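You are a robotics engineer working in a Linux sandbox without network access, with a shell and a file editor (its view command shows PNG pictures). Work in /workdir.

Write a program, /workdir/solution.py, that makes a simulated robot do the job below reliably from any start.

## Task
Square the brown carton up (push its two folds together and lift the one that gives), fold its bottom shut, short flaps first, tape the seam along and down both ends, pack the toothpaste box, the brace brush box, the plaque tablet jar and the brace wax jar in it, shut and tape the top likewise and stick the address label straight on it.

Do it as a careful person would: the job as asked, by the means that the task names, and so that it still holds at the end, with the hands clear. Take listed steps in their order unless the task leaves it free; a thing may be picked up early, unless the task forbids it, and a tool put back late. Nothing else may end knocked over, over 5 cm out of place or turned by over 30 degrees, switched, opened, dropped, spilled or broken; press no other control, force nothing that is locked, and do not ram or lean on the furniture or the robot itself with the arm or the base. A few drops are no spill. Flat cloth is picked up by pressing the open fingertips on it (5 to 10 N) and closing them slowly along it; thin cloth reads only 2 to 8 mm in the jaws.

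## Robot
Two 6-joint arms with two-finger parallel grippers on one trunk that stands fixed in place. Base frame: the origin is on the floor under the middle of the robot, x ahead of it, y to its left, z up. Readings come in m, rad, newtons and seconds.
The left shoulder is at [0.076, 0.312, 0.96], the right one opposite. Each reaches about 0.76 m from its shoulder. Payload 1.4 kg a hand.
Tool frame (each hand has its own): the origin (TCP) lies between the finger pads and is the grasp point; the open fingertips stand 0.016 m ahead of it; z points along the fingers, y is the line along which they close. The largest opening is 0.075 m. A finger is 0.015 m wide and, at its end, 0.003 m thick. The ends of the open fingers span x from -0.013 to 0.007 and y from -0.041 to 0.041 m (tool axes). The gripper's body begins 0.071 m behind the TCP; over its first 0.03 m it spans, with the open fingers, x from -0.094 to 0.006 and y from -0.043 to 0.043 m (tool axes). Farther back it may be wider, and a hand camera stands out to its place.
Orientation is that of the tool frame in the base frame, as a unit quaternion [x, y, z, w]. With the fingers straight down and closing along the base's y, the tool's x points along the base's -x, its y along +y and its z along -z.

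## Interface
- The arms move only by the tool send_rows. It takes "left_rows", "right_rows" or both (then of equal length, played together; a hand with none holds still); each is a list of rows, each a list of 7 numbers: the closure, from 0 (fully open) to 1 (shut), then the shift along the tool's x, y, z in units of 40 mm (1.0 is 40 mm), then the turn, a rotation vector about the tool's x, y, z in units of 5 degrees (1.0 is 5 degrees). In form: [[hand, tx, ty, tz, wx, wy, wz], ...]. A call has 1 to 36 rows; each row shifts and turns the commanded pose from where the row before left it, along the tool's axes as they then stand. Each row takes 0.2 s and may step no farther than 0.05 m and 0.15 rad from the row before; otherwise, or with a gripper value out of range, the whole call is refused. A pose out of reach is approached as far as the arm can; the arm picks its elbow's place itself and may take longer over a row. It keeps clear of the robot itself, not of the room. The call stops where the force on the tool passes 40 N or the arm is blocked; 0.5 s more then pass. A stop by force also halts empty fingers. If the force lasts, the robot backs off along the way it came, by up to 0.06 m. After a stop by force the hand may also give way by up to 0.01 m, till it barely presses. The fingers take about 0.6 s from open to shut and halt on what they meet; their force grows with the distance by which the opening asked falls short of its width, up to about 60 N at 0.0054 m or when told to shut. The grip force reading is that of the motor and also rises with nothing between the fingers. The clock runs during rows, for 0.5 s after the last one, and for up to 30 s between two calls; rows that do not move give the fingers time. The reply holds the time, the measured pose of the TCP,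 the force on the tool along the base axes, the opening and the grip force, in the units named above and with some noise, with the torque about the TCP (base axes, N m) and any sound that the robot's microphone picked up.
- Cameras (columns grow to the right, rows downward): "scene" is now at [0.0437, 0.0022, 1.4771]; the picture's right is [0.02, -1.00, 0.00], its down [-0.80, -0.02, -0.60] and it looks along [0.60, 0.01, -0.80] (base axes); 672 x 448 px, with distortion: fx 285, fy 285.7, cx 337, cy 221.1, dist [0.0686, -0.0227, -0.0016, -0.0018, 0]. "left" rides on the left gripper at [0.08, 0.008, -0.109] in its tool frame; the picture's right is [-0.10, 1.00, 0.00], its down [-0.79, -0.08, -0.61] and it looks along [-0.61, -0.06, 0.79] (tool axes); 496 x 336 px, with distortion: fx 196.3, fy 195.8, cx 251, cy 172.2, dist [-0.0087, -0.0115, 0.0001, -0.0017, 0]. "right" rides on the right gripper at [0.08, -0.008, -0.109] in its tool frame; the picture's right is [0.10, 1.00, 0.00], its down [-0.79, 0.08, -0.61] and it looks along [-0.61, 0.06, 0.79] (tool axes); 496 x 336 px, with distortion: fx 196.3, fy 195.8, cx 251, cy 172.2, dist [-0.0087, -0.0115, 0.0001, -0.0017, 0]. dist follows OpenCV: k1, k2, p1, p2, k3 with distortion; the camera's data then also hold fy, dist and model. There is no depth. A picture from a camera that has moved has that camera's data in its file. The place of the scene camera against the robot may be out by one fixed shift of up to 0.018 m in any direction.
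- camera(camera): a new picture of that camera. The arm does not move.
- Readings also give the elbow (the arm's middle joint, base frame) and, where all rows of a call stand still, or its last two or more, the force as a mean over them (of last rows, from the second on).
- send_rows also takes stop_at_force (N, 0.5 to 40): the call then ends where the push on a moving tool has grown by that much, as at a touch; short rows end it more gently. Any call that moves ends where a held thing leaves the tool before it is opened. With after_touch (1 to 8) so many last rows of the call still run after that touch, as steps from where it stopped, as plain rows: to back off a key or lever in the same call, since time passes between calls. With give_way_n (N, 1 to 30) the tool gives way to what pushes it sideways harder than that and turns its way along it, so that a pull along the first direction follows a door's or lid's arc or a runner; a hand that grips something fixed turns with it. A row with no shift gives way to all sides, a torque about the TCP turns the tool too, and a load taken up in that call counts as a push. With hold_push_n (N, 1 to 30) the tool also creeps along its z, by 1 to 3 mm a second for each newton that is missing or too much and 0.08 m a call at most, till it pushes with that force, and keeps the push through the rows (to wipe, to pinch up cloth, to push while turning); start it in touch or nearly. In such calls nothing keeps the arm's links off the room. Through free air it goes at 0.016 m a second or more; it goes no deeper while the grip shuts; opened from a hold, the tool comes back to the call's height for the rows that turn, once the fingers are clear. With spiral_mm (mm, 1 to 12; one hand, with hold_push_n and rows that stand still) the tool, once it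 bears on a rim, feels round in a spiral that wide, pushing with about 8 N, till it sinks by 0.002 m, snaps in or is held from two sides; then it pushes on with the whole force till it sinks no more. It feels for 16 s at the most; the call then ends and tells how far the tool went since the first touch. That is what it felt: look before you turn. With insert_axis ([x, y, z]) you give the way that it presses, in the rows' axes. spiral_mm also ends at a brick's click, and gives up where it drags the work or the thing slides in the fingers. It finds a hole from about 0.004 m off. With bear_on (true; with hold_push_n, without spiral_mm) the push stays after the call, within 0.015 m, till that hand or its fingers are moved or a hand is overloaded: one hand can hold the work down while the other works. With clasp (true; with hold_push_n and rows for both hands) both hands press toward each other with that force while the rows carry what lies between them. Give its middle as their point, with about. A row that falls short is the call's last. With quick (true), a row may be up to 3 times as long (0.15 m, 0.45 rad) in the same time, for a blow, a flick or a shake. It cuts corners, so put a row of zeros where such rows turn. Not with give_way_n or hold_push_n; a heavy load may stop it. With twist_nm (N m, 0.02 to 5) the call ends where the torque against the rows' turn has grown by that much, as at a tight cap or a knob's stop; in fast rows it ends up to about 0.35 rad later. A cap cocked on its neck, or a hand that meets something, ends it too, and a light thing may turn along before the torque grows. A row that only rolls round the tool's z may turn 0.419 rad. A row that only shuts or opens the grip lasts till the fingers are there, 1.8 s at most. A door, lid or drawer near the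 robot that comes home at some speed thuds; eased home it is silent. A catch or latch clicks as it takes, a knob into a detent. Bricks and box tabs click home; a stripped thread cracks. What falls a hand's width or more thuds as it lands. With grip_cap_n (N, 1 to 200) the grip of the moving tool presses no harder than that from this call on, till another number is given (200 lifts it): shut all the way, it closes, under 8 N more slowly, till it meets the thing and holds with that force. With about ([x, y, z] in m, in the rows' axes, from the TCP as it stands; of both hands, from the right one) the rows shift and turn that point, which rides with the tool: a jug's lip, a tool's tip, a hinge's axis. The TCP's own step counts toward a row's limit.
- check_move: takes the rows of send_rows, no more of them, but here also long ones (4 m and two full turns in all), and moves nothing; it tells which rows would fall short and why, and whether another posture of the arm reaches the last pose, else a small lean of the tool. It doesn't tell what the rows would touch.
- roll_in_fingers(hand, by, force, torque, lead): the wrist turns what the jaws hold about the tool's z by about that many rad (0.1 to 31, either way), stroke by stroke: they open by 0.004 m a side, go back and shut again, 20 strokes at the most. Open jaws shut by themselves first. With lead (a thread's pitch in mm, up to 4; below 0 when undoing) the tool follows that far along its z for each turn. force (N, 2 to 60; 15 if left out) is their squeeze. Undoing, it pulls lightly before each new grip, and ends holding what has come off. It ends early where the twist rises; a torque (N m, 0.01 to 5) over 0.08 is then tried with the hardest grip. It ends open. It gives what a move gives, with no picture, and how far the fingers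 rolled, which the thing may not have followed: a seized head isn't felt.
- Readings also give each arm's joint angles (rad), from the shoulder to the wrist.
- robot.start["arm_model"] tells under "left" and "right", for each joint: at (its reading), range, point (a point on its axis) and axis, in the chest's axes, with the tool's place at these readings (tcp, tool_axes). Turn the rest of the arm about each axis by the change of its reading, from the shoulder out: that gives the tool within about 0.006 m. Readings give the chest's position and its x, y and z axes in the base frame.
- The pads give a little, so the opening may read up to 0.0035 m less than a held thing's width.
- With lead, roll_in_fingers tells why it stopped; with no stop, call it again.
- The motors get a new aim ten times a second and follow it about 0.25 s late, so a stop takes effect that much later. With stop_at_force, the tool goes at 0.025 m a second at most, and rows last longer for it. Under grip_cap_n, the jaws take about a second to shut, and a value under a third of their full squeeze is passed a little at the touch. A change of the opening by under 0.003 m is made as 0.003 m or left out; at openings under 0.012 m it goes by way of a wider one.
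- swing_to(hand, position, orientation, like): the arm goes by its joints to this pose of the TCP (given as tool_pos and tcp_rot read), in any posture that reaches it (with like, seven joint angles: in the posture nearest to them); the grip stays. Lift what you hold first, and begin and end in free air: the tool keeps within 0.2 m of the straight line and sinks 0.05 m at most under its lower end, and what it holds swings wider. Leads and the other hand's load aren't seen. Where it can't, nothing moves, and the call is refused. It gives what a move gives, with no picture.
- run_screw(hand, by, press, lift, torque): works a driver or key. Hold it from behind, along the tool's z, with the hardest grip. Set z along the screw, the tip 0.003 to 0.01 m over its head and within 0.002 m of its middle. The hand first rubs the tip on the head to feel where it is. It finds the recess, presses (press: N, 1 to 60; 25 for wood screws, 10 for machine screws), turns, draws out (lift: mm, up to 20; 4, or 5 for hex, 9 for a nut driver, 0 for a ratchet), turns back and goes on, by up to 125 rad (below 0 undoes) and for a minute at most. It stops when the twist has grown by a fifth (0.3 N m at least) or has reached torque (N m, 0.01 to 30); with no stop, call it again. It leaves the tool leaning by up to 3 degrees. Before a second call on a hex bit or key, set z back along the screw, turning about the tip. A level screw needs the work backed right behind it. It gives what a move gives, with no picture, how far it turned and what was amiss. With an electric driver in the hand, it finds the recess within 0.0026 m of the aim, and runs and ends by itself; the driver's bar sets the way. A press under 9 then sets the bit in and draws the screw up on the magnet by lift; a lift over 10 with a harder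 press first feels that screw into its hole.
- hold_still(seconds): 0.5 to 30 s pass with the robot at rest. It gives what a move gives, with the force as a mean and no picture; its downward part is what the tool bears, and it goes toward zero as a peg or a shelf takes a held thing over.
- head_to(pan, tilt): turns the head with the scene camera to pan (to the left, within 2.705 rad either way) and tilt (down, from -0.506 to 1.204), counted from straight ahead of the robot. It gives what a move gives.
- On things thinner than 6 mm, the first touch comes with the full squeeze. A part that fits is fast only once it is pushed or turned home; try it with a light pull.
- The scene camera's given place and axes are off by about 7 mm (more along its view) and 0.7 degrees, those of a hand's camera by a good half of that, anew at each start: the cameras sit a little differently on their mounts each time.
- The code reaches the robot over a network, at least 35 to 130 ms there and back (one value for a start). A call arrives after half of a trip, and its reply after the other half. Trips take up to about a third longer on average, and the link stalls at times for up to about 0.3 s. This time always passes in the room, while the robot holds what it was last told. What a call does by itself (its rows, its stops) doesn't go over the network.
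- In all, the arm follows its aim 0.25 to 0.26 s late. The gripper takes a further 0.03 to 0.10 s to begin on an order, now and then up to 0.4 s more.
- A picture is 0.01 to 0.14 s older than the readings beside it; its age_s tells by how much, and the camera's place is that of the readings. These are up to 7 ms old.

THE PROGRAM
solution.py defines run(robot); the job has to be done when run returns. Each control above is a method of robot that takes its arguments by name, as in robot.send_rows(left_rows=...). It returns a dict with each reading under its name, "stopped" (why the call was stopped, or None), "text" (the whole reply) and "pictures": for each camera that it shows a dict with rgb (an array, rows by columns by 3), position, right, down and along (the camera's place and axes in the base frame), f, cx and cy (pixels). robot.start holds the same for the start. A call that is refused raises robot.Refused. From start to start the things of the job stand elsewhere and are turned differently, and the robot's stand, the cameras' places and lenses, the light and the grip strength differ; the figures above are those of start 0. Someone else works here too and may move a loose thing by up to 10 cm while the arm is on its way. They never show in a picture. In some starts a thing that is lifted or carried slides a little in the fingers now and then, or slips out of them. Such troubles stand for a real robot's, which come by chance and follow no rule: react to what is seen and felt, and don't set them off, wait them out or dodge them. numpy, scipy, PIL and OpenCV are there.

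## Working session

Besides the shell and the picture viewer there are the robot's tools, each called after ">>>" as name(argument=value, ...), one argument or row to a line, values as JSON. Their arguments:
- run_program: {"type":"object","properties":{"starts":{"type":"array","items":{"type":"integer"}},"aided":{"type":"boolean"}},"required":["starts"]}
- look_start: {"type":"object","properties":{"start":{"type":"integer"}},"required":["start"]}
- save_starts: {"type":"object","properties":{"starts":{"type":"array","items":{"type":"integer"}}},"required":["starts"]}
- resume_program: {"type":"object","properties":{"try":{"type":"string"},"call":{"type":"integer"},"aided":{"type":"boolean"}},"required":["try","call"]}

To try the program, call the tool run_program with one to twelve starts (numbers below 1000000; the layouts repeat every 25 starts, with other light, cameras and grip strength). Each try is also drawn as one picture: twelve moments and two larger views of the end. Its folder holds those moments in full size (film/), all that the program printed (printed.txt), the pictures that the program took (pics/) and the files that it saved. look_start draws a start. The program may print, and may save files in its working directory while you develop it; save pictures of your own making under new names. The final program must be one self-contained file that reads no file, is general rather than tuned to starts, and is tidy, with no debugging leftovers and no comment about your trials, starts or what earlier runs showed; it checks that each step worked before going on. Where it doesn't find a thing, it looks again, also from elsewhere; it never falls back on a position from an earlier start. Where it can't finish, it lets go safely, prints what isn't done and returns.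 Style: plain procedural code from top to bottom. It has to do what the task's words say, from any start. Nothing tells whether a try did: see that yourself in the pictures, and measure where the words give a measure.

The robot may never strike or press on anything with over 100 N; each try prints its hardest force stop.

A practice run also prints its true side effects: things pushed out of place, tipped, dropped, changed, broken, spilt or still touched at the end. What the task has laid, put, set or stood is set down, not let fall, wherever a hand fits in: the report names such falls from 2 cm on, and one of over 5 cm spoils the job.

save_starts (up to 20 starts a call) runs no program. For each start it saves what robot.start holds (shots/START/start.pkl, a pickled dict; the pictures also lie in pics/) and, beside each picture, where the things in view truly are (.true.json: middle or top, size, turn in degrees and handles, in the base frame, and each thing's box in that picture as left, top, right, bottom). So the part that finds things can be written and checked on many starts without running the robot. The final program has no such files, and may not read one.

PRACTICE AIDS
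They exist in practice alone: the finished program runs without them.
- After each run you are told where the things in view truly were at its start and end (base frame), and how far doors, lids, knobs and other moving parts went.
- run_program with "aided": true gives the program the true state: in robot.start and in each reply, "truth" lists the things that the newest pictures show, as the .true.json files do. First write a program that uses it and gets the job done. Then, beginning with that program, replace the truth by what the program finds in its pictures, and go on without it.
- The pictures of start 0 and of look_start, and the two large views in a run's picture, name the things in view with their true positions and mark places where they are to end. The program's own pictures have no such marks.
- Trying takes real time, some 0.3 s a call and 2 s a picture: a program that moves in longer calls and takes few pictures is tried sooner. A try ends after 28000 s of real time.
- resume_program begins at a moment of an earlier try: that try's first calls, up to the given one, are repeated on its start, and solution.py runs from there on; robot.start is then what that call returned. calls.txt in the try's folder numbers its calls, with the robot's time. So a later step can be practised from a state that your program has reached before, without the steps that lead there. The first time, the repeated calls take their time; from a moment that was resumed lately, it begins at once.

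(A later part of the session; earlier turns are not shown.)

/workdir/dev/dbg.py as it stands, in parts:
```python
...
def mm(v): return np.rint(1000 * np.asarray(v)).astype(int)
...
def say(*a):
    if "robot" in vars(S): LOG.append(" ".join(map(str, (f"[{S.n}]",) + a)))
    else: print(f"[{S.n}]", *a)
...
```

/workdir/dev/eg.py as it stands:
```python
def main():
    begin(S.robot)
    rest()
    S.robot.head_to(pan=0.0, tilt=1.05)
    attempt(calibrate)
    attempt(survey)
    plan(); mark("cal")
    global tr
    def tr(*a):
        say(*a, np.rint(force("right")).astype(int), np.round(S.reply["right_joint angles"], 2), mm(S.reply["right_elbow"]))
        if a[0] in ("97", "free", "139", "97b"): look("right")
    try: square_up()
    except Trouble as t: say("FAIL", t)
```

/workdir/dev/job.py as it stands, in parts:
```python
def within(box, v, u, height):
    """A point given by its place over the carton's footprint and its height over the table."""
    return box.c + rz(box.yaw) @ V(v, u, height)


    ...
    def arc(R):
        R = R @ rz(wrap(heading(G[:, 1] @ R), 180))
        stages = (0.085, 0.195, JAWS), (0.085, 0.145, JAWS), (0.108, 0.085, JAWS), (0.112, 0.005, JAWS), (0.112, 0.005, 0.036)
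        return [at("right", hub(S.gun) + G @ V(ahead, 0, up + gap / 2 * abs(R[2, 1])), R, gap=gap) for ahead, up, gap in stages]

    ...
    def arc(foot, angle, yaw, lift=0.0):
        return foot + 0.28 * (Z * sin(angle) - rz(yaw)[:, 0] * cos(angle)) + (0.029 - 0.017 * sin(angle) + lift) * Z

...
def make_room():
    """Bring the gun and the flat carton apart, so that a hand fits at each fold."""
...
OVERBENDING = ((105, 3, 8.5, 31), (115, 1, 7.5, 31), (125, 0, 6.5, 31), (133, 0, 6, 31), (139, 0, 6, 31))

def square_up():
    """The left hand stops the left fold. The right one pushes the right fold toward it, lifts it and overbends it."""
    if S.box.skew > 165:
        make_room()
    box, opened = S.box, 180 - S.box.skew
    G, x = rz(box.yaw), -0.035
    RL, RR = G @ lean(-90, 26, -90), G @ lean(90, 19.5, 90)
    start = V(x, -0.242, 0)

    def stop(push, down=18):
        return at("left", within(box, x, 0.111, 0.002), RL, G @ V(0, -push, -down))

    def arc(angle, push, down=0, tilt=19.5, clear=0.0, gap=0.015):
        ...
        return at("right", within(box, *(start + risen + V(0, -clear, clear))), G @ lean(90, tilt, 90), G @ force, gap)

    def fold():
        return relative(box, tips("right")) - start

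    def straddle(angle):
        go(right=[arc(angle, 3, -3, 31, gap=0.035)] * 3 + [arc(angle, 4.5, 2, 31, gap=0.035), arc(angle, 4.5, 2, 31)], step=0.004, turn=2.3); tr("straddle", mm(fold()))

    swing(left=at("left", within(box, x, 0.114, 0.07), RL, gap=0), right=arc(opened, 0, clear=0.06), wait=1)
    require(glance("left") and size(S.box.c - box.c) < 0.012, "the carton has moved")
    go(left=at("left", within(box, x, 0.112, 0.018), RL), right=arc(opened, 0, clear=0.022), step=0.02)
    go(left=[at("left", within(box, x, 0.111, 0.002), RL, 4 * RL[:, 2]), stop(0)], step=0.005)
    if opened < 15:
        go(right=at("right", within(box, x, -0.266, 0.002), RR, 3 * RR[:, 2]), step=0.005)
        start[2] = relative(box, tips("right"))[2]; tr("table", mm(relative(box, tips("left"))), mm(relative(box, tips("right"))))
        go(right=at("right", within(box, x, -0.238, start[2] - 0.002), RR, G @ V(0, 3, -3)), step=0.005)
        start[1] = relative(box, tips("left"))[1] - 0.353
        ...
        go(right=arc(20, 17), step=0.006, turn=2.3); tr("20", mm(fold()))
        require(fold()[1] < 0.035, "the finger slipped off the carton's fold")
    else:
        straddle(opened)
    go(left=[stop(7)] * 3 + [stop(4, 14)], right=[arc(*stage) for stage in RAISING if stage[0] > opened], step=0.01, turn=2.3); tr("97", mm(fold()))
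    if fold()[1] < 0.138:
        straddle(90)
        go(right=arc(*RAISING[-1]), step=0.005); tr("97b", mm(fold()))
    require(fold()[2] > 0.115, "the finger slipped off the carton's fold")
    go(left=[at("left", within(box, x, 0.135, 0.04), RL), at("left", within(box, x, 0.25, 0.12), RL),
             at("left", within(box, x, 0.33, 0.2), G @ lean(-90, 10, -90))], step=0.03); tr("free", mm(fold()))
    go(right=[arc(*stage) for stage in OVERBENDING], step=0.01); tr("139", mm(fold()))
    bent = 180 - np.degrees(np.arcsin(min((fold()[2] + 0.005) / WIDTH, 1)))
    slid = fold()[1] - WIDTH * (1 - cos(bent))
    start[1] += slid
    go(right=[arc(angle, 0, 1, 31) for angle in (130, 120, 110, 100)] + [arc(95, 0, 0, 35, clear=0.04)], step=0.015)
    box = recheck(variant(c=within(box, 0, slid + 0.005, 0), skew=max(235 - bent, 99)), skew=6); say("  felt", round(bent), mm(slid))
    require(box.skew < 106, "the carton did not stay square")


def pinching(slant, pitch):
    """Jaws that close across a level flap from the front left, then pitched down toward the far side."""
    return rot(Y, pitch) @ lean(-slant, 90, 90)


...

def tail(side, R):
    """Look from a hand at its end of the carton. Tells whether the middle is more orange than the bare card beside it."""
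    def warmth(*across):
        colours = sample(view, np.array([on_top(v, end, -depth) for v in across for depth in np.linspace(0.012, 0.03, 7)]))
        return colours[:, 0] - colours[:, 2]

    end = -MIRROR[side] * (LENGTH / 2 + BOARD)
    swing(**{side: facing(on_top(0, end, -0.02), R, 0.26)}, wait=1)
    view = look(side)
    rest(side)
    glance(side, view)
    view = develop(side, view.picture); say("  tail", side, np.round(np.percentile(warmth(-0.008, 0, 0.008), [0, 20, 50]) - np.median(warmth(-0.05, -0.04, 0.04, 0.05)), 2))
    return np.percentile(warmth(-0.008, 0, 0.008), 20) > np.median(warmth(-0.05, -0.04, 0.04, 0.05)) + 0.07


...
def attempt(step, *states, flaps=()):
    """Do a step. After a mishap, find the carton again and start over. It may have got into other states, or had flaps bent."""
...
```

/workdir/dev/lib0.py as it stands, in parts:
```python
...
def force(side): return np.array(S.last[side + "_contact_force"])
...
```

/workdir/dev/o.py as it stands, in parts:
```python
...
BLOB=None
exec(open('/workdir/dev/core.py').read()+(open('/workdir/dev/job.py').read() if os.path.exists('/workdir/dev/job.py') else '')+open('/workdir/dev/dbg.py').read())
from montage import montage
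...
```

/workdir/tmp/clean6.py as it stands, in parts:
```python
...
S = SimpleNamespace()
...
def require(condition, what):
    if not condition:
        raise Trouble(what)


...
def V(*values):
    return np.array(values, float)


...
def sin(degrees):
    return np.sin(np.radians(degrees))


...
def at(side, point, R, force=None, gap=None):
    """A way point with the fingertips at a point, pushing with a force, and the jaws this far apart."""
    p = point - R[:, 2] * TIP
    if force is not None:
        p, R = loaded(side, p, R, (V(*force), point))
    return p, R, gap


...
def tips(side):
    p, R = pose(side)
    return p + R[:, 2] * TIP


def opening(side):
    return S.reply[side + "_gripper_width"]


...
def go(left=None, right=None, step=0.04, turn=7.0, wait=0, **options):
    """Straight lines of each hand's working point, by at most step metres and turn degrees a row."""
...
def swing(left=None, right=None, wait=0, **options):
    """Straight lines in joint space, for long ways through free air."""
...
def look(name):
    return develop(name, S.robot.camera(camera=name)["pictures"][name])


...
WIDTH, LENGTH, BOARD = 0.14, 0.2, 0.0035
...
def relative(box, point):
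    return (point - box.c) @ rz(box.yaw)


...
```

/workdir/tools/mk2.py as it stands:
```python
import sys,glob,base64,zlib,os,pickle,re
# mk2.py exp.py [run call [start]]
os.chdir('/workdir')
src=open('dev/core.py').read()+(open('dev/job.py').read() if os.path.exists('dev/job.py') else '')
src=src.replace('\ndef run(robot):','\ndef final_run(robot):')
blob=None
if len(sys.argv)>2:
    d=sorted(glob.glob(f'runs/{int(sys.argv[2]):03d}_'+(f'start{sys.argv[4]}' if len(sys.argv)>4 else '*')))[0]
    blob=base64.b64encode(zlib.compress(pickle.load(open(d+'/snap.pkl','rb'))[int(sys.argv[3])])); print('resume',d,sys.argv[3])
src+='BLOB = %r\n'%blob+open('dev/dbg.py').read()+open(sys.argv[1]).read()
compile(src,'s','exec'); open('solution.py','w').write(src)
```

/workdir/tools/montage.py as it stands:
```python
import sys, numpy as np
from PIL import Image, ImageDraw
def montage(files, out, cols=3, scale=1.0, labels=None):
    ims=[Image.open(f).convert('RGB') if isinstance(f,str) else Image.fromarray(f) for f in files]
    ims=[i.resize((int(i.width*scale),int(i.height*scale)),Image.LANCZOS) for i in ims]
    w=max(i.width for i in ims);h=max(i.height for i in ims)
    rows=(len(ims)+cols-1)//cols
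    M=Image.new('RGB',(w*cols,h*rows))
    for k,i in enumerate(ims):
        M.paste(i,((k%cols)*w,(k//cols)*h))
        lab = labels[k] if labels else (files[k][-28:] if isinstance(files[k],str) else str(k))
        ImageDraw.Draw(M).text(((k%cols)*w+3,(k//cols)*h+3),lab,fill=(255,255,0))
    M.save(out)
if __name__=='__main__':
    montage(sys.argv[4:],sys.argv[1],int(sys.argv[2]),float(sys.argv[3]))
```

>>> run_program(
  starts=[7118,5518,3118],
  aided=true,
)

```text
start 7118: the program ran to its end; ended at 109 s after 55 calls; force stops 0; side effects: none; picture: runs/144_start7118/film.png
truly, at the start (base frame, m): toothpaste box middle [0.665, 0.252, 0.759], turned -92.0 degrees; brown carton inside top [0.463, 0.02, 0.813], turned -91.0 degrees; brace brush box middle [0.582, 0.255, 0.755], turned -92.0 degrees; plaque tablet jar middle [0.488, 0.297, 0.764], turned -92.0 degrees; brace wax jar middle [0.486, 0.219, 0.76], turned -92.0 degrees; address label middle [0.548, -0.487, 0.815], turned -85.0 degrees; brown carton back bottom flap middle [0.419, -0.12, 0.751], turned to 0.0 degrees (shut 90.0, open 0.0); brown carton front bottom flap middle [0.421, 0.02, 0.742], turned to 0.0 degrees (shut 90.0, open 0.0); brown carton left bottom flap middle [0.426, 0.05, 0.748], turned to 0.0 degrees (shut 90.0, open 0.0); brown carton back wall middle [0.506, -0.121, 0.751], turned to 178.0 degrees (shut 90.0, open 0.0); brown carton left wall middle [0.508, 0.049, 0.748], turned to 2.0 degrees (shut 90.0, open 0.0); folded teal t-shirt middle [0.544, 0.482, 0.792], turned -90.0 degrees; folded teal t-shirt middle [0.545, 0.483, 0.771], turned -89.0 degrees; brown carton back top flap middle [0.592, -0.122, 0.751], turned to 0.0 degrees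 (shut 90.0, open 0.0); brown carton left top flap middle [0.591, 0.048, 0.748], turned to 0.0 degrees (shut 90.0, open 0.0); folded teal t-shirt middle [0.549, 0.476, 0.75], turned -91.0 degrees
truly, at the end (base frame, m): brown carton middle [0.474, 0.02, 0.742], turned -91.0 degrees; toothpaste box middle [0.665, 0.252, 0.759], turned -92.0 degrees; brace brush box middle [0.582, 0.255, 0.755], turned -92.0 degrees; plaque tablet jar middle [0.488, 0.297, 0.764], turned -92.0 degrees; brace wax jar middle [0.486, 0.219, 0.76], turned -92.0 degrees; address label middle [0.548, -0.487, 0.815], turned -85.0 degrees; folded teal t-shirt middle [0.544, 0.482, 0.792], turned -90.0 degrees; folded teal t-shirt middle [0.545, 0.483, 0.771], turned -89.0 degrees; folded teal t-shirt middle [0.549, 0.476, 0.75], turned -91.0 degrees; label feeder middle [0.579, -0.484, 0.777], turned -85.0 degrees; brown carton left bottom flap middle [0.393, 0.113, 0.813], turned to 0.0 degrees (shut 90.0, open 0.0); red tape gun middle [0.552, -0.332, 0.769], turned -2.0 degrees; brown carton right bottom flap middle [0.39, -0.091, 0.813], turned to -0.0 degrees (shut 90.0, open 0.0)
truly, parts that move: brown carton back bottom flap turns from 90 (shut) to 0 (open) degrees: 0 at the start, 0 to 0 on the way, 0 at the end; brown carton front bottom flap turns from 90 (shut) to 0 (open) degrees: 0 at the start, 0 to 0.2 on the way, 0.2 at the end; brown carton left bottom flap turns from 90 (shut) to 0 (open) degrees: 0 at the start, 0 to 0 on the way, 0 at the end; brown carton back wall turns from 90 (shut) to 0 (open) degrees: 178 at the start, 45 to 178 on the way, 98.3 at the end; brown carton left wall turns from 90 (shut) to 0 (open) degrees: 2 at the start, 2 to 135 on the way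, 81.7 at the end; brown carton back top flap turns from 90 (shut) to 0 (open) degrees: 0 at the start, 0 to 0 on the way, 0 at the end; brown carton left top flap turns from 90 (shut) to 0 (open) degrees: 0 at the start, 0 to 0 on the way, 0 at the end; brown carton front top flap turns from 90 (shut) to 0 (open) degrees: 0 at the start, 0 to 0 on the way, 0 at the end

start 5518: the program ran to its end; ended at 109 s after 55 calls; force stops 0; side effects: none; picture: runs/144_start5518/film.png
truly, at the start (base frame, m): brown carton middle [0.508, 0.019, 0.742], turned -91.0 degrees; toothpaste box middle [0.665, 0.252, 0.759], turned -92.0 degrees; brown carton inside top [0.463, 0.02, 0.813], turned -91.0 degrees; brace brush box middle [0.582, 0.255, 0.755], turned -92.0 degrees; plaque tablet jar middle [0.488, 0.297, 0.764], turned -92.0 degrees; brace wax jar middle [0.486, 0.219, 0.76], turned -92.0 degrees; address label middle [0.548, -0.487, 0.815], turned -85.0 degrees; folded teal t-shirt middle [0.544, 0.482, 0.792], turned -90.0 degrees; folded teal t-shirt middle [0.545, 0.483, 0.771], turned -89.0 degrees; brown carton back bottom flap middle [0.419, -0.12, 0.751], turned to 0.0 degrees (shut 90.0, open 0.0); folded teal t-shirt middle [0.549, 0.476, 0.75], turned -91.0 degrees; brown carton front bottom flap middle [0.421, 0.02, 0.742], turned to 0.0 degrees (shut 90.0, open 0.0); brown carton left bottom flap middle [0.426, 0.05, 0.748], turned to 0.0 degrees (shut 90.0, open 0.0); brown carton back wall middle [0.506, -0.121, 0.751], turned to 178.0 degrees (shut 90.0, open 0.0); brown carton left wall middle [0.508, 0.049, 0.748], turned to 2.0 degrees (shut 90.0, open 0.0); brown carton back top flap middle [0.592, -0.122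, 0.751], turned to 0.0 degrees (shut 90.0, open 0.0)
truly, at the end (base frame, m): brown carton middle [0.471, 0.022, 0.742], turned -91.0 degrees; toothpaste box middle [0.665, 0.252, 0.759], turned -92.0 degrees; brace brush box middle [0.582, 0.255, 0.755], turned -92.0 degrees; plaque tablet jar middle [0.488, 0.297, 0.764], turned -92.0 degrees; brace wax jar middle [0.486, 0.219, 0.76], turned -92.0 degrees; address label middle [0.548, -0.487, 0.815], turned -85.0 degrees; folded teal t-shirt middle [0.544, 0.482, 0.792], turned -90.0 degrees; folded teal t-shirt middle [0.545, 0.483, 0.771], turned -89.0 degrees; folded teal t-shirt middle [0.549, 0.476, 0.75], turned -91.0 degrees; label feeder middle [0.579, -0.484, 0.777], turned -85.0 degrees; brown carton left bottom flap middle [0.39, 0.114, 0.813], turned to 0.0 degrees (shut 90.0, open 0.0); red tape gun middle [0.552, -0.332, 0.769], turned -2.0 degrees; brown carton right bottom flap middle [0.388, -0.09, 0.812], turned to -0.0 degrees (shut 90.0, open 0.0); brown carton left wall middle [0.472, 0.113, 0.813], turned to 81.3 degrees (shut 90.0, open 0.0)
truly, parts that move: brown carton back bottom flap turns from 90 (shut) to 0 (open) degrees: 0 at the start, 0 to 0 on the way, 0 at the end; brown carton front bottom flap turns from 90 (shut) to 0 (open) degrees: 0 at the start, 0 to 0.2 on the way, 0.2 at the end; brown carton left bottom flap turns from 90 (shut) to 0 (open) degrees: 0 at the start, 0 to 0 on the way, 0 at the end; brown carton back wall turns from 90 (shut) to 0 (open) degrees: 178 at the start, 45 to 178 on the way, 98.7 at the end; brown carton left wall turns from 90 (shut) to 0 (open) degrees: 2 at the start, 2 to 135 on the way, 81.3 at the end; brown carton back top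 flap turns from 90 (shut) to 0 (open) degrees: 0 at the start, 0 to 0 on the way, 0 at the end; brown carton left top flap turns from 90 (shut) to 0 (open) degrees: 0 at the start, 0 to 0 on the way, 0 at the end; brown carton front top flap turns from 90 (shut) to 0 (open) degrees: 0 at the start, 0 to 0 on the way, 0 at the end

start 3118: the program ran to its end; ended at 108 s after 55 calls; force stops 0; side effects: none; picture: runs/144_start3118/film.png
truly, at the start (base frame, m): toothpaste box middle [0.665, 0.252, 0.759], turned -92.0 degrees; brown carton inside top [0.463, 0.02, 0.813], turned -91.0 degrees; brace brush box middle [0.582, 0.255, 0.755], turned -92.0 degrees; plaque tablet jar middle [0.488, 0.297, 0.764], turned -92.0 degrees; brace wax jar middle [0.486, 0.219, 0.76], turned -92.0 degrees; address label middle [0.548, -0.487, 0.815], turned -85.0 degrees; brown carton back bottom flap middle [0.419, -0.12, 0.751], turned to 0.0 degrees (shut 90.0, open 0.0); brown carton front bottom flap middle [0.421, 0.02, 0.742], turned to 0.0 degrees (shut 90.0, open 0.0); brown carton left bottom flap middle [0.426, 0.05, 0.748], turned to 0.0 degrees (shut 90.0, open 0.0); brown carton back wall middle [0.506, -0.121, 0.751], turned to 178.0 degrees (shut 90.0, open 0.0); brown carton left wall middle [0.508, 0.049, 0.748], turned to 2.0 degrees (shut 90.0, open 0.0); brown carton back top flap middle [0.592, -0.122, 0.751], turned to 0.0 degrees (shut 90.0, open 0.0); brown carton front top flap middle [0.594, 0.018, 0.742], turned to 0.0 degrees (shut 90.0, open 0.0); brown carton left top flap middle [0.591, 0.048, 0.748], turned to 0.0 degrees (shut 90.0, open 0.0); folded teal t-shirt middle [0.544, 0.482, 0.792], turned -90.0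 degrees; folded teal t-shirt middle [0.545, 0.483, 0.771], turned -89.0 degrees
truly, at the end (base frame, m): brown carton middle [0.477, 0.022, 0.742], turned -90.0 degrees; toothpaste box middle [0.665, 0.252, 0.759], turned -92.0 degrees; brace brush box middle [0.582, 0.255, 0.755], turned -92.0 degrees; plaque tablet jar middle [0.488, 0.297, 0.764], turned -92.0 degrees; brace wax jar middle [0.486, 0.219, 0.76], turned -92.0 degrees; address label middle [0.548, -0.487, 0.815], turned -85.0 degrees; folded teal t-shirt middle [0.544, 0.482, 0.792], turned -90.0 degrees; folded teal t-shirt middle [0.545, 0.483, 0.771], turned -89.0 degrees; folded teal t-shirt middle [0.549, 0.476, 0.75], turned -91.0 degrees; label feeder middle [0.579, -0.484, 0.777], turned -85.0 degrees; brown carton left bottom flap middle [0.395, 0.114, 0.813], turned to 0.0 degrees (shut 90.0, open 0.0); red tape gun middle [0.552, -0.332, 0.769], turned -2.0 degrees; brown carton right bottom flap middle [0.393, -0.09, 0.812], turned to -0.0 degrees (shut 90.0, open 0.0)
truly, parts that move: brown carton back bottom flap turns from 90 (shut) to 0 (open) degrees: 0 at the start, 0 to 0 on the way, 0 at the end; brown carton front bottom flap turns from 90 (shut) to 0 (open) degrees: 0 at the start, 0 to 0.2 on the way, 0.2 at the end; brown carton left bottom flap turns from 90 (shut) to 0 (open) degrees: 0 at the start, 0 to 0 on the way, 0 at the end; brown carton back wall turns from 90 (shut) to 0 (open) degrees: 178 at the start, 45 to 178 on the way, 98.7 at the end; brown carton left wall turns from 90 (shut) to 0 (open) degrees: 2 at the start, 2 to 135 on the way, 81.3 at the end; brown carton back top flap turns from 90 (shut) to 0 (open) degrees: 0 at the start, 0 to 0 on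 the way, 0 at the end; brown carton front top flap turns from 90 (shut) to 0 (open) degrees: 0 at the start, 0 to 0.1 on the way, 0.1 at the end; brown carton left top flap turns from 90 (shut) to 0 (open) degrees: 0 at the start, 0 to 0 on the way, 0 at the end
```

```bash
cd /workdir && for s in 7118 5518 3118; do grep -E "^\[[0-9]+\] (table|2|10|20|97|97b|free|139) " runs/144_start$s/log.txt | cut -c1-170; done; cat > dev/ef.py <<'E'
def main():
    S.reply = S.robot.start
    say(mm(relative(S.box, tips("right")) - V(-0.035, -0.241, 0)), opening("right"), np.round(S.reply["right_joint angles"], 2), force("right"))
    look("right")
E
cp dev/eg.py dev/e_sq.py; python3 tools/mk2.py dev/ef.py 144 43 7118
```

```text
[36] table [-36 115  -3] [ -38 -265    1] [-1  1  3] [-0.02  0.87  0.    1.54  0.77  1.23 -0.1 ] [ 282 -304 1130]
[38] 2 [-37 113  -3] [ -35 -239    2] [-2 -7  2] [ 0.04  0.87  0.    1.54  0.74  1.22 -0.03] [ 281 -291 1130]
[40] 10 [ 0  5 17] [  1 -17   1] [ 0.05  0.83  0.    1.53  0.78  1.21 -0.02] [ 275 -290 1137]
[41] 20 [ 0 10 42] [  1 -16   3] [ 0.06  0.78  0.    1.51  0.84  1.21 -0.01] [ 266 -288 1147]
[42] 97 [  4 143 135] [ 0 -7 14] [0.3  0.69 0.   1.34 0.96 1.07 0.27] [ 240 -245 1163]
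[44] free [  5 161 134] [0 0 8] [0.32 0.7  0.   1.33 0.91 1.05 0.29] [ 241 -239 1161]
[46] 139 [  3 236  98] [ 0 -4 10] [0.48 0.85 0.   1.23 0.82 1.1  0.48] [ 254 -199 1134]
[36] table [-37 113  -5] [ -35 -268    1] [0 1 4] [-0.01  0.87  0.    1.54  0.76  1.23 -0.1 ] [ 282 -303 1131]
[38] 2 [-38 110  -5] [ -32 -242    1] [ 0 -7  1] [ 0.04  0.86  0.    1.55  0.73  1.23 -0.03] [ 280 -290 1131]
[40] 10 [ 1  5 20] [  2 -17   1] [ 0.05  0.82  0.    1.54  0.78  1.21 -0.03] [ 273 -289 1140]
[41] 20 [ 1 11 44] [  1 -17   3] [ 0.06  0.78  0.    1.52  0.84  1.21 -0.02] [ 265 -287 1148]
[42] 97 [  2 143 136] [-1 -6 13] [0.3  0.7  0.   1.33 0.98 1.08 0.27] [ 240 -244 1163]
[44] free [  3 160 134] [-1 -1  8] [0.33 0.7  0.   1.33 0.93 1.05 0.29] [ 241 -238 1161]
[46] 139 [  2 237  98] [ 0 -4  9] [0.48 0.85 0.   1.23 0.82 1.1  0.47] [ 253 -198 1135]
[36] table [-36 112  -4] [ -36 -264    2] [ 2 -1  2] [-0.01  0.87  0.    1.54  0.76  1.22 -0.1 ] [ 282 -302 1130]
[38] 2 [-37 110  -4] [ -34 -241    2] [ 2 -7  2] [ 0.04  0.87  0.    1.54  0.73  1.22 -0.04] [ 281 -291 1131]
[40] 10 [ 1  6 21] [  1 -17   1] [ 0.05  0.83  0.    1.52  0.79  1.2  -0.03] [ 274 -290 1138]
[41] 20 [ 1 11 43] [  2 -16   4] [ 0.06  0.78  0.    1.51  0.84  1.21 -0.02] [ 266 -287 1147]
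[42] 97 [  2 143 135] [-2 -8 12] [0.3  0.7  0.   1.31 0.98 1.08 0.27] [ 243 -244 1161]
[44] free [  2 163 133] [ 0 -2  8] [0.33 0.72 0.   1.31 0.93 1.05 0.29] [ 244 -237 1159]
[46] 139 [  2 238  97] [ 1 -4  9] [0.48 0.86 0.   1.2  0.82 1.09 0.47] [ 256 -198 1132]
resume runs/144_start7118 43
```

>>> resume_program(
  try="143_start7118",
  call=42,
)

```text
start 7118: the program ran to its end; ended at 86 s after 1 calls; force stops 0; side effects: pk carton right is still touched; pk carton left is still touched; pk carton left top is still touched; picture: runs/145_start7118/film.png
truly, at the start (base frame, m): toothpaste box middle [0.665, 0.252, 0.759], turned -92.0 degrees; brown carton inside top [0.463, 0.02, 0.813], turned -91.0 degrees; brace brush box middle [0.582, 0.255, 0.755], turned -92.0 degrees; plaque tablet jar middle [0.488, 0.297, 0.764], turned -92.0 degrees; brace wax jar middle [0.486, 0.219, 0.76], turned -92.0 degrees; address label middle [0.548, -0.487, 0.815], turned -85.0 degrees; brown carton back bottom flap middle [0.419, -0.12, 0.751], turned to 0.0 degrees (shut 90.0, open 0.0); brown carton front bottom flap middle [0.421, 0.02, 0.742], turned to 0.0 degrees (shut 90.0, open 0.0); brown carton left bottom flap middle [0.426, 0.05, 0.748], turned to 0.0 degrees (shut 90.0, open 0.0); brown carton back wall middle [0.506, -0.121, 0.751], turned to 178.0 degrees (shut 90.0, open 0.0); brown carton left wall middle [0.508, 0.049, 0.748], turned to 2.0 degrees (shut 90.0, open 0.0); folded teal t-shirt middle [0.544, 0.482, 0.792], turned -90.0 degrees; folded teal t-shirt middle [0.545, 0.483, 0.771], turned -89.0 degrees; brown carton back top flap middle [0.592, -0.122, 0.751], turned to 0.0 degrees (shut 90.0, open 0.0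); brown carton left top flap middle [0.591, 0.048, 0.748], turned to 0.0 degrees (shut 90.0, open 0.0); folded teal t-shirt middle [0.549, 0.476, 0.75], turned -91.0 degrees
truly, at the end (base frame, m): brown carton middle [0.476, 0.019, 0.744], turned -90.0 degrees; toothpaste box middle [0.665, 0.252, 0.759], turned -92.0 degrees; brown carton inside top [0.429, 0.018, 0.815], turned -90.0 degrees; brace brush box middle [0.582, 0.255, 0.755], turned -92.0 degrees; plaque tablet jar middle [0.488, 0.297, 0.764], turned -92.0 degrees; brace wax jar middle [0.486, 0.219, 0.76], turned -92.0 degrees; address label middle [0.548, -0.487, 0.815], turned -85.0 degrees; brown carton left wall middle [0.474, 0.124, 0.817], turned to 92.9 degrees (shut 90.0, open 0.0); brown carton left bottom flap middle [0.391, 0.123, 0.815], turned to 0.0 degrees (shut 90.0, open 0.0); brown carton right wall middle [0.475, -0.08, 0.815], turned to 92.9 degrees (shut 90.0, open 0.0); brown carton right bottom flap middle [0.392, -0.08, 0.813], turned to -0.0 degrees (shut 90.0, open 0.0); brown carton front bottom flap middle [0.389, 0.019, 0.743], turned to 1.4 degrees (shut 90.0, open 0.0); brown carton back wall middle [0.473, 0.025, 0.887], turned to 87.1 degrees (shut 90.0, open 0.0); brown carton back bottom flap middle [0.386, 0.024, 0.886], turned to 0.0 degrees (shut 90.0, open 0.0); brown carton left top flap middle [0.556, 0.124, 0.818], turned to -0.0 degrees (shut 90.0, open 0.0); brown carton right top flap middle [0.557, -0.08, 0.816], turned to -0.0 degrees (shut 90.0, open 0.0)
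truly, parts that move: brown carton back bottom flap turns from 90 (shut) to 0 (open) degrees: 0 at the start, 0 to 0 on the way, 0 at the end; brown carton front bottom flap turns from 90 (shut) to 0 (open) degrees: 0 at the start, 0 to 1.4 on the way, 1.4 at the end; brown carton left bottom flap turns from 90 (shut) to 0 (open) degrees: 0 at the start, 0 to 0 on the way, 0 at the end; brown carton back wall turns from 90 (shut) to 0 (open) degrees: 178 at the start, 87.1 to 178 on the way, 87.1 at the end; brown carton left wall turns from 90 (shut) to 0 (open) degrees: 2 at the start, 2 to 92.9 on the way, 92.9 at the end; brown carton back top flap turns from 90 (shut) to 0 (open) degrees: 0 at the start, 0 to 0 on the way, 0 at the end; brown carton left top flap turns from 90 (shut) to 0 (open) degrees: 0 at the start, 0 to 0 on the way, -0 at the end; brown carton right wall turns from 90 (shut) to 0 (open) degrees: 92.9 at the start, 92.9 to 92.9 on the way, 92.9 at the end
```

```bash
cd /workdir && cat runs/145_start7118/log.txt; python3 - <<'E'
import sys,glob,cv2
sys.path[:0]=['/workdir/tools']
from montage import montage
fs=glob.glob('/workdir/runs/145_start7118/pics/*right.png')+glob.glob('/workdir/runs/139_start5518/pics/*right.png')
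for s in (7118,5518):
    fs+=sorted(glob.glob(f'/workdir/runs/144_start{s}/pics/*right.png'))[-4:-1]
print(fs)
montage([cv2.imread(f)[110:220,190:320,::-1].copy() for f in fs],'/workdir/tmp/m.png',4,3,[f[14:] for f in fs])
E
```

```text
[43] [  3 142 138] 0.015 [0.3  0.69 0.   1.34 0.97 1.09 0.26] [-0.7 -6.3 12.9]
['/workdir/runs/145_start7118/pics/057_right.png', '/workdir/runs/139_start5518/pics/059_right.png', '/workdir/runs/144_start7118/pics/054_right.png', '/workdir/runs/144_start7118/pics/056_right.png', '/workdir/runs/144_start7118/pics/059_right.png', '/workdir/runs/144_start5518/pics/054_right.png', '/workdir/runs/144_start5518/pics/056_right.png', '/workdir/runs/144_start5518/pics/059_right.png']
```

View /workdir/tmp/m.png

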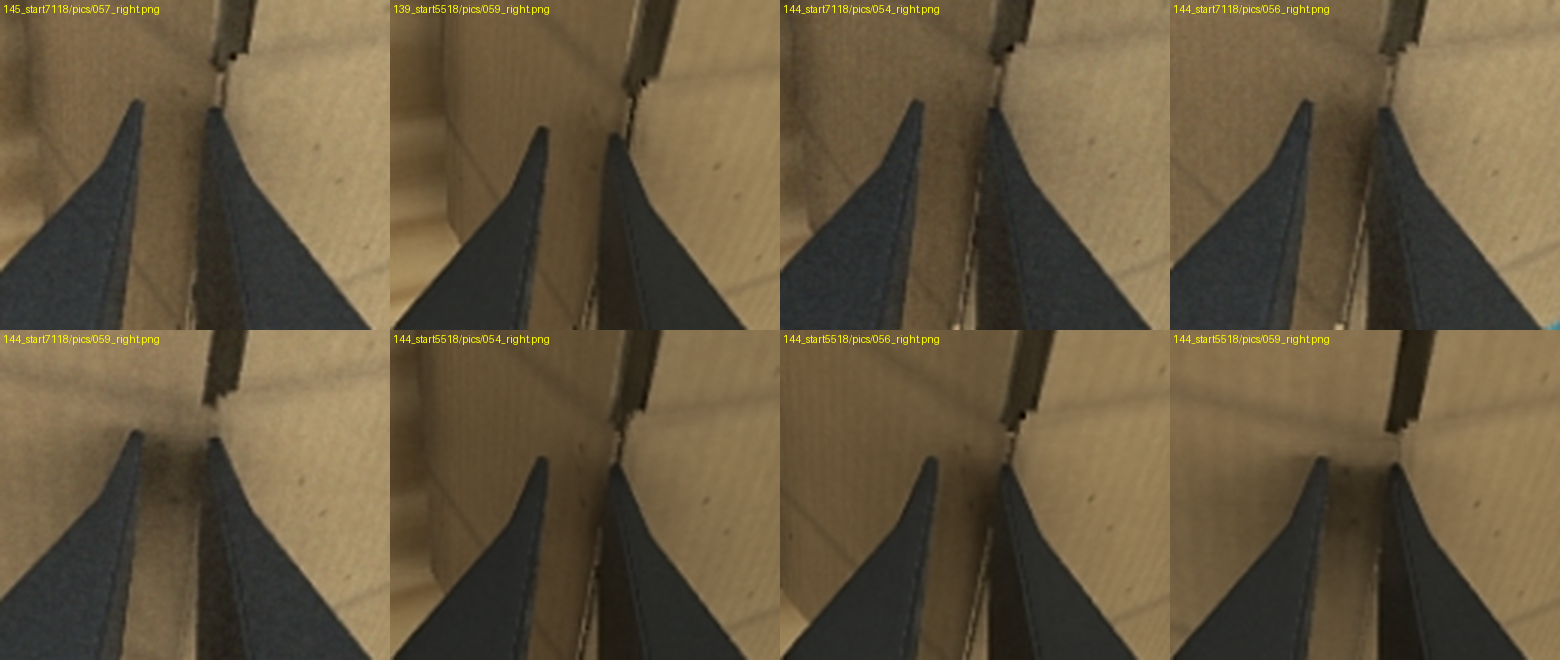

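```bash
cd /workdir && cat runs/142_start5518/log.txt; python3 - <<'E'
import sys,glob,cv2
sys.path[:0]=['/workdir/tools']
from montage import montage
fs=sorted(glob.glob('/workdir/runs/140_start5518/pics/*right.png'))[:2]
montage([cv2.imread(f)[110:220,190:320,::-1].copy() for f in fs],'/workdir/tmp/m.png',4,3,[f[14:] for f in fs])
E
grep -n "^def lean" -A6 dev/core.py; grep -n "^def loaded" -A16 dev/core.py; grep -n "^def travel" -A32 dev/core.py
```

```text
[83]   sight left 45/0.37/78 [1 1 0] [-0.1 -0.2 -0. ] [-1  0]
[86] straddle [ 1 17 55]
[87] 97 [  4 158 144]
[88] free [  4 169 143]
[89] 139 [  7 234 107]
[92]   scene ['28/56', '13/38', '12/37', '27/54', '23/50'] 0.64
[97]   sight left 42/0.44/88 [-2 -1  0] [-0.3 -0.1  0.1] [1 1]
[97]   sight right 39/0.45/79 [-1  1  0] [-0.1  0.1  0.1] [1 0]
[97]   felt 127 10
84:def lean(azimuth, tilt, roll=0):
85-    """Fingers down, then tilted to point toward the azimuth, then rolled about themselves."""
86-    return rz(azimuth) @ rot(Y, -tilt) @ DOWN @ rz(roll)
87-
88-
89-def on_table(p, height=0.0):
90-    return V(p[0], p[1], TABLE + height)
186:def loaded(side, p, R, *loads):
187-    """The aim at which the soft arm stands at (p, R) while it exerts the (force, point) loads."""
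188-    points, axes = links(side, joints(side, p, R))[2:]
189-    torque = sum(np.cross(axes, point - points) @ force for force, point in loads)
190-    return bent(side, p, R, torque / STIFFNESS)
191-
192-
193-def at(side, point, R, force=None, gap=None):
194-    """A way point with the fingertips at a point, pushing with a force, and the jaws this far apart."""
195-    p = point - R[:, 2] * TIP
196-    if force is not None:
197-        p, R = loaded(side, p, R, (V(*force), point))
198-    return p, R, gap
199-
200-
201-# ---------------------------------------------------------------- moving
202-
278:def travel(ways, leg, wait, options):
279-    """Lead the hands through their way points together; leg says how one leads to the next. Jaws that hold a thing stay shut."""
280-    ways = {side: way if isinstance(way, list) else [way] for side, way in ways.items() if way is not None}
281-    now = {side: (*aim(side), S.gap[side]) for side in ways}
282-    paths = {side: [] for side in ways}
283-    for i in range(max(map(len, ways.values()))):
284-        legs = {}
285-        for side, way in ways.items():
286-            goal = (*way[min(i, len(way) - 1)][:2 if S.held[side] else 3], None)
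287-            goal = tuple(old if new is None else new for old, new in zip(now[side], goal))
288-            legs[side], now[side] = leg(side, now[side], goal), goal
289-        count = max(int(steps) + 1 for steps, _ in legs.values())
290-        for side, (_, place) in legs.items():
291-            poses = [reachable(side, *motor_pose(side, *place(k / count))) for k in range(1, count + 1)]
292-            paths[side] += [(p, R, now[side][2]) for p, R in poses]
293-    play({side: path + path[-1:] * wait for side, path in paths.items()}, **options)
294-
295-
296-def go(left=None, right=None, step=0.04, turn=7.0, wait=0, **options):
297-    """Straight lines of each hand's working point, by at most step metres and turn degrees a row."""
298-    def leg(side, a, b):
299-        pivot = S.pivot[side]
300-        shift = max(size(b[0] + b[1] @ pivot - a[0] - a[1] @ pivot), size(b[0] - a[0]))
301-        return max(shift / step, size(turn_of(a[1].T @ b[1])) / turn), lambda f: between(a, b, f, pivot)
302-    travel({"left": left, "right": right}, leg, wait, options)
303-
304-
305-def swing(left=None, right=None, wait=0, **options):
306-    """Straight lines in joint space, for long ways through free air."""
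307-    def leg(side, a, b):
308-        q, r = joints(side, *a[:2]), joints(side, *b[:2])
309-        way = [links(side, q + f * (r - q))[:2] for f in np.linspace(0, 1, 9)]
310-        steps = max(max(size(n[0] - m[0]) / 0.043, size(turn_of(m[1].T @ n[1])) / 7.5) for m, n in zip(way, way[1:]))
```

View /workdir/tmp/m.png

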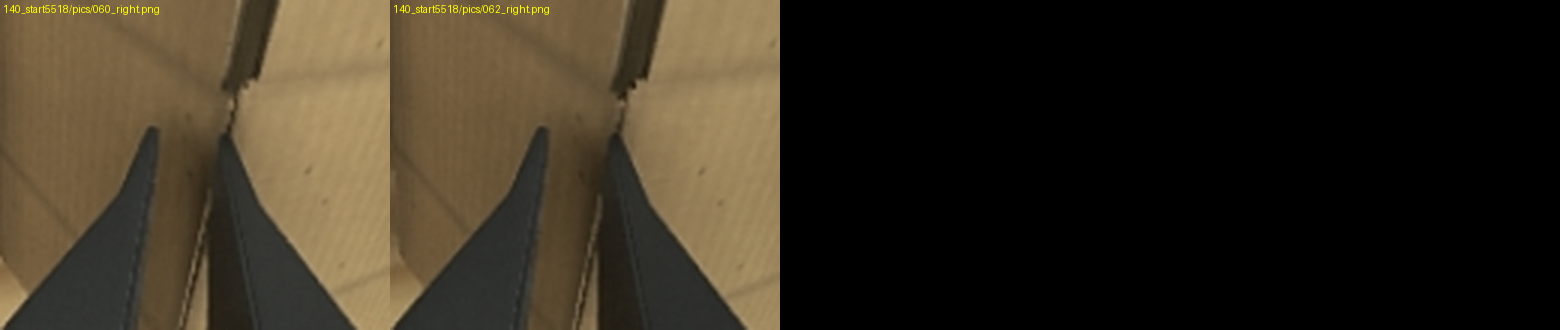

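```bash
cd /workdir && python3 - <<'E'
import sys
sys.path.insert(0,'tools'); from ed import Ed
e=Ed('job')
e('''    go(right=[arc(*stage) for stage in OVERBENDING], step=0.01); tr("139", mm(fold()))
''','''    for stage in OVERBENDING:
        go(right=arc(*stage), step=0.01); tr(str(stage[0]), mm(fold()), mm(fold()[2] - WIDTH * sin(stage[0])))
        require(fold()[2] > WIDTH * sin(stage[0]) - 0.02, "the finger slipped off the carton's fold")
''')
s=open('/workdir/dev/job.py').read()
a=s.index('def square_up():'); b=s.index('def pinching')
f=s[a:b]
f=f.replace('''    if S.box.skew > 165:
        make_room()
''','')
i=f.index('    swing(left=at("left", within(box, x, 0.114'); j=f.index('    require(fold()[2] > 0.115')
f=f[:i]+'    start[1], start[2] = -0.240, 0.001\n'+f[j:]
f=f.replace('def square_up','def tail')
open('/workdir/dev/eg.py','w').write(f+'''
def main():
    S.reply = S.robot.start
    steps = [tail]
    attempt(lambda: (steps.pop() if steps else square_up)(), *[{"skew": skew} for skew in (178, 150, 125, 100)])
''')
E
grep -n "^def attempt" -A32 dev/job.py; python3 tools/mk2.py dev/eg.py 144 43 7118
```

```text
1473:def attempt(step, *states, flaps=()):
1474-    """Do a step. After a mishap, find the carton again and start over. It may have got into other states, or had flaps bent."""
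1475-    for tries_left in (3, 2, 1, 0):
1476-        try:
1477-            return step()
1478-        except Trouble as trouble:
1479-            pass; say("MISHAP", trouble, frames(trouble)); tr("then")
1480-            if not tries_left:
1481-                raise
1482-        let_go()
1483-        with suppress(Trouble):
1484-            if find_carton(S.box, *[variant(**state) for state in states], turn=40).skew < 165:
1485-                recheck(S.box, *flaps, flaps=8, skew=4); mark("again")
1486-
1487-
1488-def shut_and_tape():
1489-    attempt(fold_short_flaps, {"upper": V(0, 88, 0, 88)}, flaps=(LEFT, RIGHT)); mark("short")
1490-    attempt(turn_carton, {"yaw": 35}, {"yaw": S.bench.yaw}); mark("turn")
1491-    attempt(fold_near_flap, flaps=(NEAR,)); mark("near")
1492-    attempt(fold_far_flap, flaps=(FAR,)); mark("far")
1493-    attempt(tape, {"upper": V(50, 90, 50, 90)}, {"upper": V(90, 90, 90, 90)}); mark("tape")
1494-
1495-
1496-def run(robot):
1497-    begin(robot)
1498-    undone = ["squaring the carton up", "shutting and taping its bottom", "packing it", "shutting and taping its top", "labelling it"]
1499-    try:
1500-        rest()
1501-        S.robot.head_to(pan=0.0, tilt=1.05)
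1502-        attempt(calibrate)
1503-        attempt(survey)
1504-        plan(); mark("cal")
1505-        attempt(square_up, *[{"skew": skew} for skew in (178, 150, 125, 100)]); mark("square")
resume runs/144_start7118 43
```

>>> resume_program(
  try="143_start7118",
  call=42,
)

```text
start 7118: the program ran to its end; ended at 159 s after 33 calls; force stops 0; side effects: none; picture: runs/146_start7118/film.png
truly, at the start (base frame, m): toothpaste box middle [0.665, 0.252, 0.759], turned -92.0 degrees; brown carton inside top [0.463, 0.02, 0.813], turned -91.0 degrees; brace brush box middle [0.582, 0.255, 0.755], turned -92.0 degrees; plaque tablet jar middle [0.488, 0.297, 0.764], turned -92.0 degrees; brace wax jar middle [0.486, 0.219, 0.76], turned -92.0 degrees; address label middle [0.548, -0.487, 0.815], turned -85.0 degrees; brown carton back bottom flap middle [0.419, -0.12, 0.751], turned to 0.0 degrees (shut 90.0, open 0.0); brown carton front bottom flap middle [0.421, 0.02, 0.742], turned to 0.0 degrees (shut 90.0, open 0.0); brown carton left bottom flap middle [0.426, 0.05, 0.748], turned to 0.0 degrees (shut 90.0, open 0.0); brown carton back wall middle [0.506, -0.121, 0.751], turned to 178.0 degrees (shut 90.0, open 0.0); brown carton left wall middle [0.508, 0.049, 0.748], turned to 2.0 degrees (shut 90.0, open 0.0); folded teal t-shirt middle [0.544, 0.482, 0.792], turned -90.0 degrees; folded teal t-shirt middle [0.545, 0.483, 0.771], turned -89.0 degrees; brown carton back top flap middle [0.592, -0.122, 0.751], turned to 0.0 degrees (shut 90.0, open 0.0); brown carton left top flap middle [0.591, 0.048, 0.748], turned to 0.0 degrees (shut 90.0, open 0.0); folded teal t-shirt middle [0.549, 0.476, 0.75], turned -91.0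 degrees
truly, at the end (base frame, m): brown carton middle [0.474, 0.063, 0.742], turned -93.0 degrees; toothpaste box middle [0.665, 0.254, 0.759], turned -93.0 degrees; brace brush box middle [0.582, 0.258, 0.755], turned -93.0 degrees; plaque tablet jar middle [0.489, 0.302, 0.764], turned -93.0 degrees; brace wax jar middle [0.517, 0.222, 0.76], turned -92.0 degrees; address label middle [0.548, -0.487, 0.815], turned -85.0 degrees; folded teal t-shirt middle [0.544, 0.482, 0.792], turned -90.0 degrees; folded teal t-shirt middle [0.545, 0.483, 0.771], turned -89.0 degrees; brown carton left bottom flap middle [0.397, 0.164, 0.814], turned to 0.6 degrees (shut 90.0, open 0.0); folded teal t-shirt middle [0.549, 0.476, 0.75], turned -91.0 degrees; label feeder middle [0.579, -0.484, 0.777], turned -85.0 degrees; brown carton left wall middle [0.48, 0.159, 0.814], turned to 85.5 degrees (shut 90.0, open 0.0); red tape gun middle [0.552, -0.332, 0.769], turned -2.0 degrees; brown carton back bottom flap middle [0.387, 0.057, 0.885], turned to 0.0 degrees (shut 90.0, open 0.0)
truly, parts that move: brown carton back bottom flap turns from 90 (shut) to 0 (open) degrees: 0 at the start, 0 to 0 on the way, 0 at the end; brown carton front bottom flap turns from 90 (shut) to 0 (open) degrees: 0 at the start, 0 to 1.4 on the way, 1.1 at the end; brown carton left bottom flap turns from 90 (shut) to 0 (open) degrees: 0 at the start, 0 to 0.6 on the way, 0.6 at the end; brown carton back wall turns from 90 (shut) to 0 (open) degrees: 178 at the start, 45 to 178 on the way, 94.5 at the end; brown carton left wall turns from 90 (shut) to 0 (open) degrees: 2 at the start, 2 to 135 on the way, 85.5 at the end; brown carton back top flap turns from 90 (shut) to 0 (open) degrees: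 0 at the start, 0 to 0.1 on the way, 0.1 at the end; brown carton left top flap turns from 90 (shut) to 0 (open) degrees: 0 at the start, 0 to 0.2 on the way, 0.2 at the end; brown carton right wall turns from 90 (shut) to 0 (open) degrees: 92.9 at the start, 41.6 to 135 on the way, 85.5 at the end
```

```bash
cd /workdir && cut -c1-150 runs/146_start7118/log.txt
```

```text
[44] free [  4 161 134]
[45] 105 [ -9 160  93] -42
[45] MISHAP the finger slipped off the carton's fold tail:2199
[45] then
[50]   scene ['-22/19', '6/22', '-8/11', '4/21', '8/25', '-22/19', '6/22', '-8/11', '5/21', '1/16', '-1/26', '14/32', '15/30', '10/27', '1/18', '34/50
[51]   scene ['53/67', '51/65', '50/63', '41/55', '38/52'] 0.61
[56]   sight left 38/0.47/76 [ 1 -1  0] [-0.1  0.2  0.3] [-1  0]
[56]   sight right 27/0.43/50 [-1  1 -1] [-0.  -0.  -0.1] [0 0]
[56] MARK again [479  67] yaw -0.8 skew 132.8 [ 0  0  0 -1] err  
[58]   sight left 45/0.47/83 [1 1 0] [-0.4 -0.1 -0.2] [0 0]
[61] straddle [-2 47 98]
[62] 97 [  1 160 145]
[63] free [  1 166 145]
[64] 105 [  3 189 140] 5
[65] 115 [  3 206 124] -3
[66] 125 [  0 221 102] -13
[67] 133 [ -1 224 102] -1
[68] 139 [  0 235 101] 9
[71]   scene ['30/54', '22/45', '17/42', '1/31', '-3/27'] 0.68
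[76]   sight left 40/0.45/86 [0 0 0] [-0.2 -0.2  0.1] [-1  1]
[76]   sight right 36/0.42/75 [ 2  0 -2] [0.2 0.  0. ] [-1 -1]
[76]   felt 131 4
```

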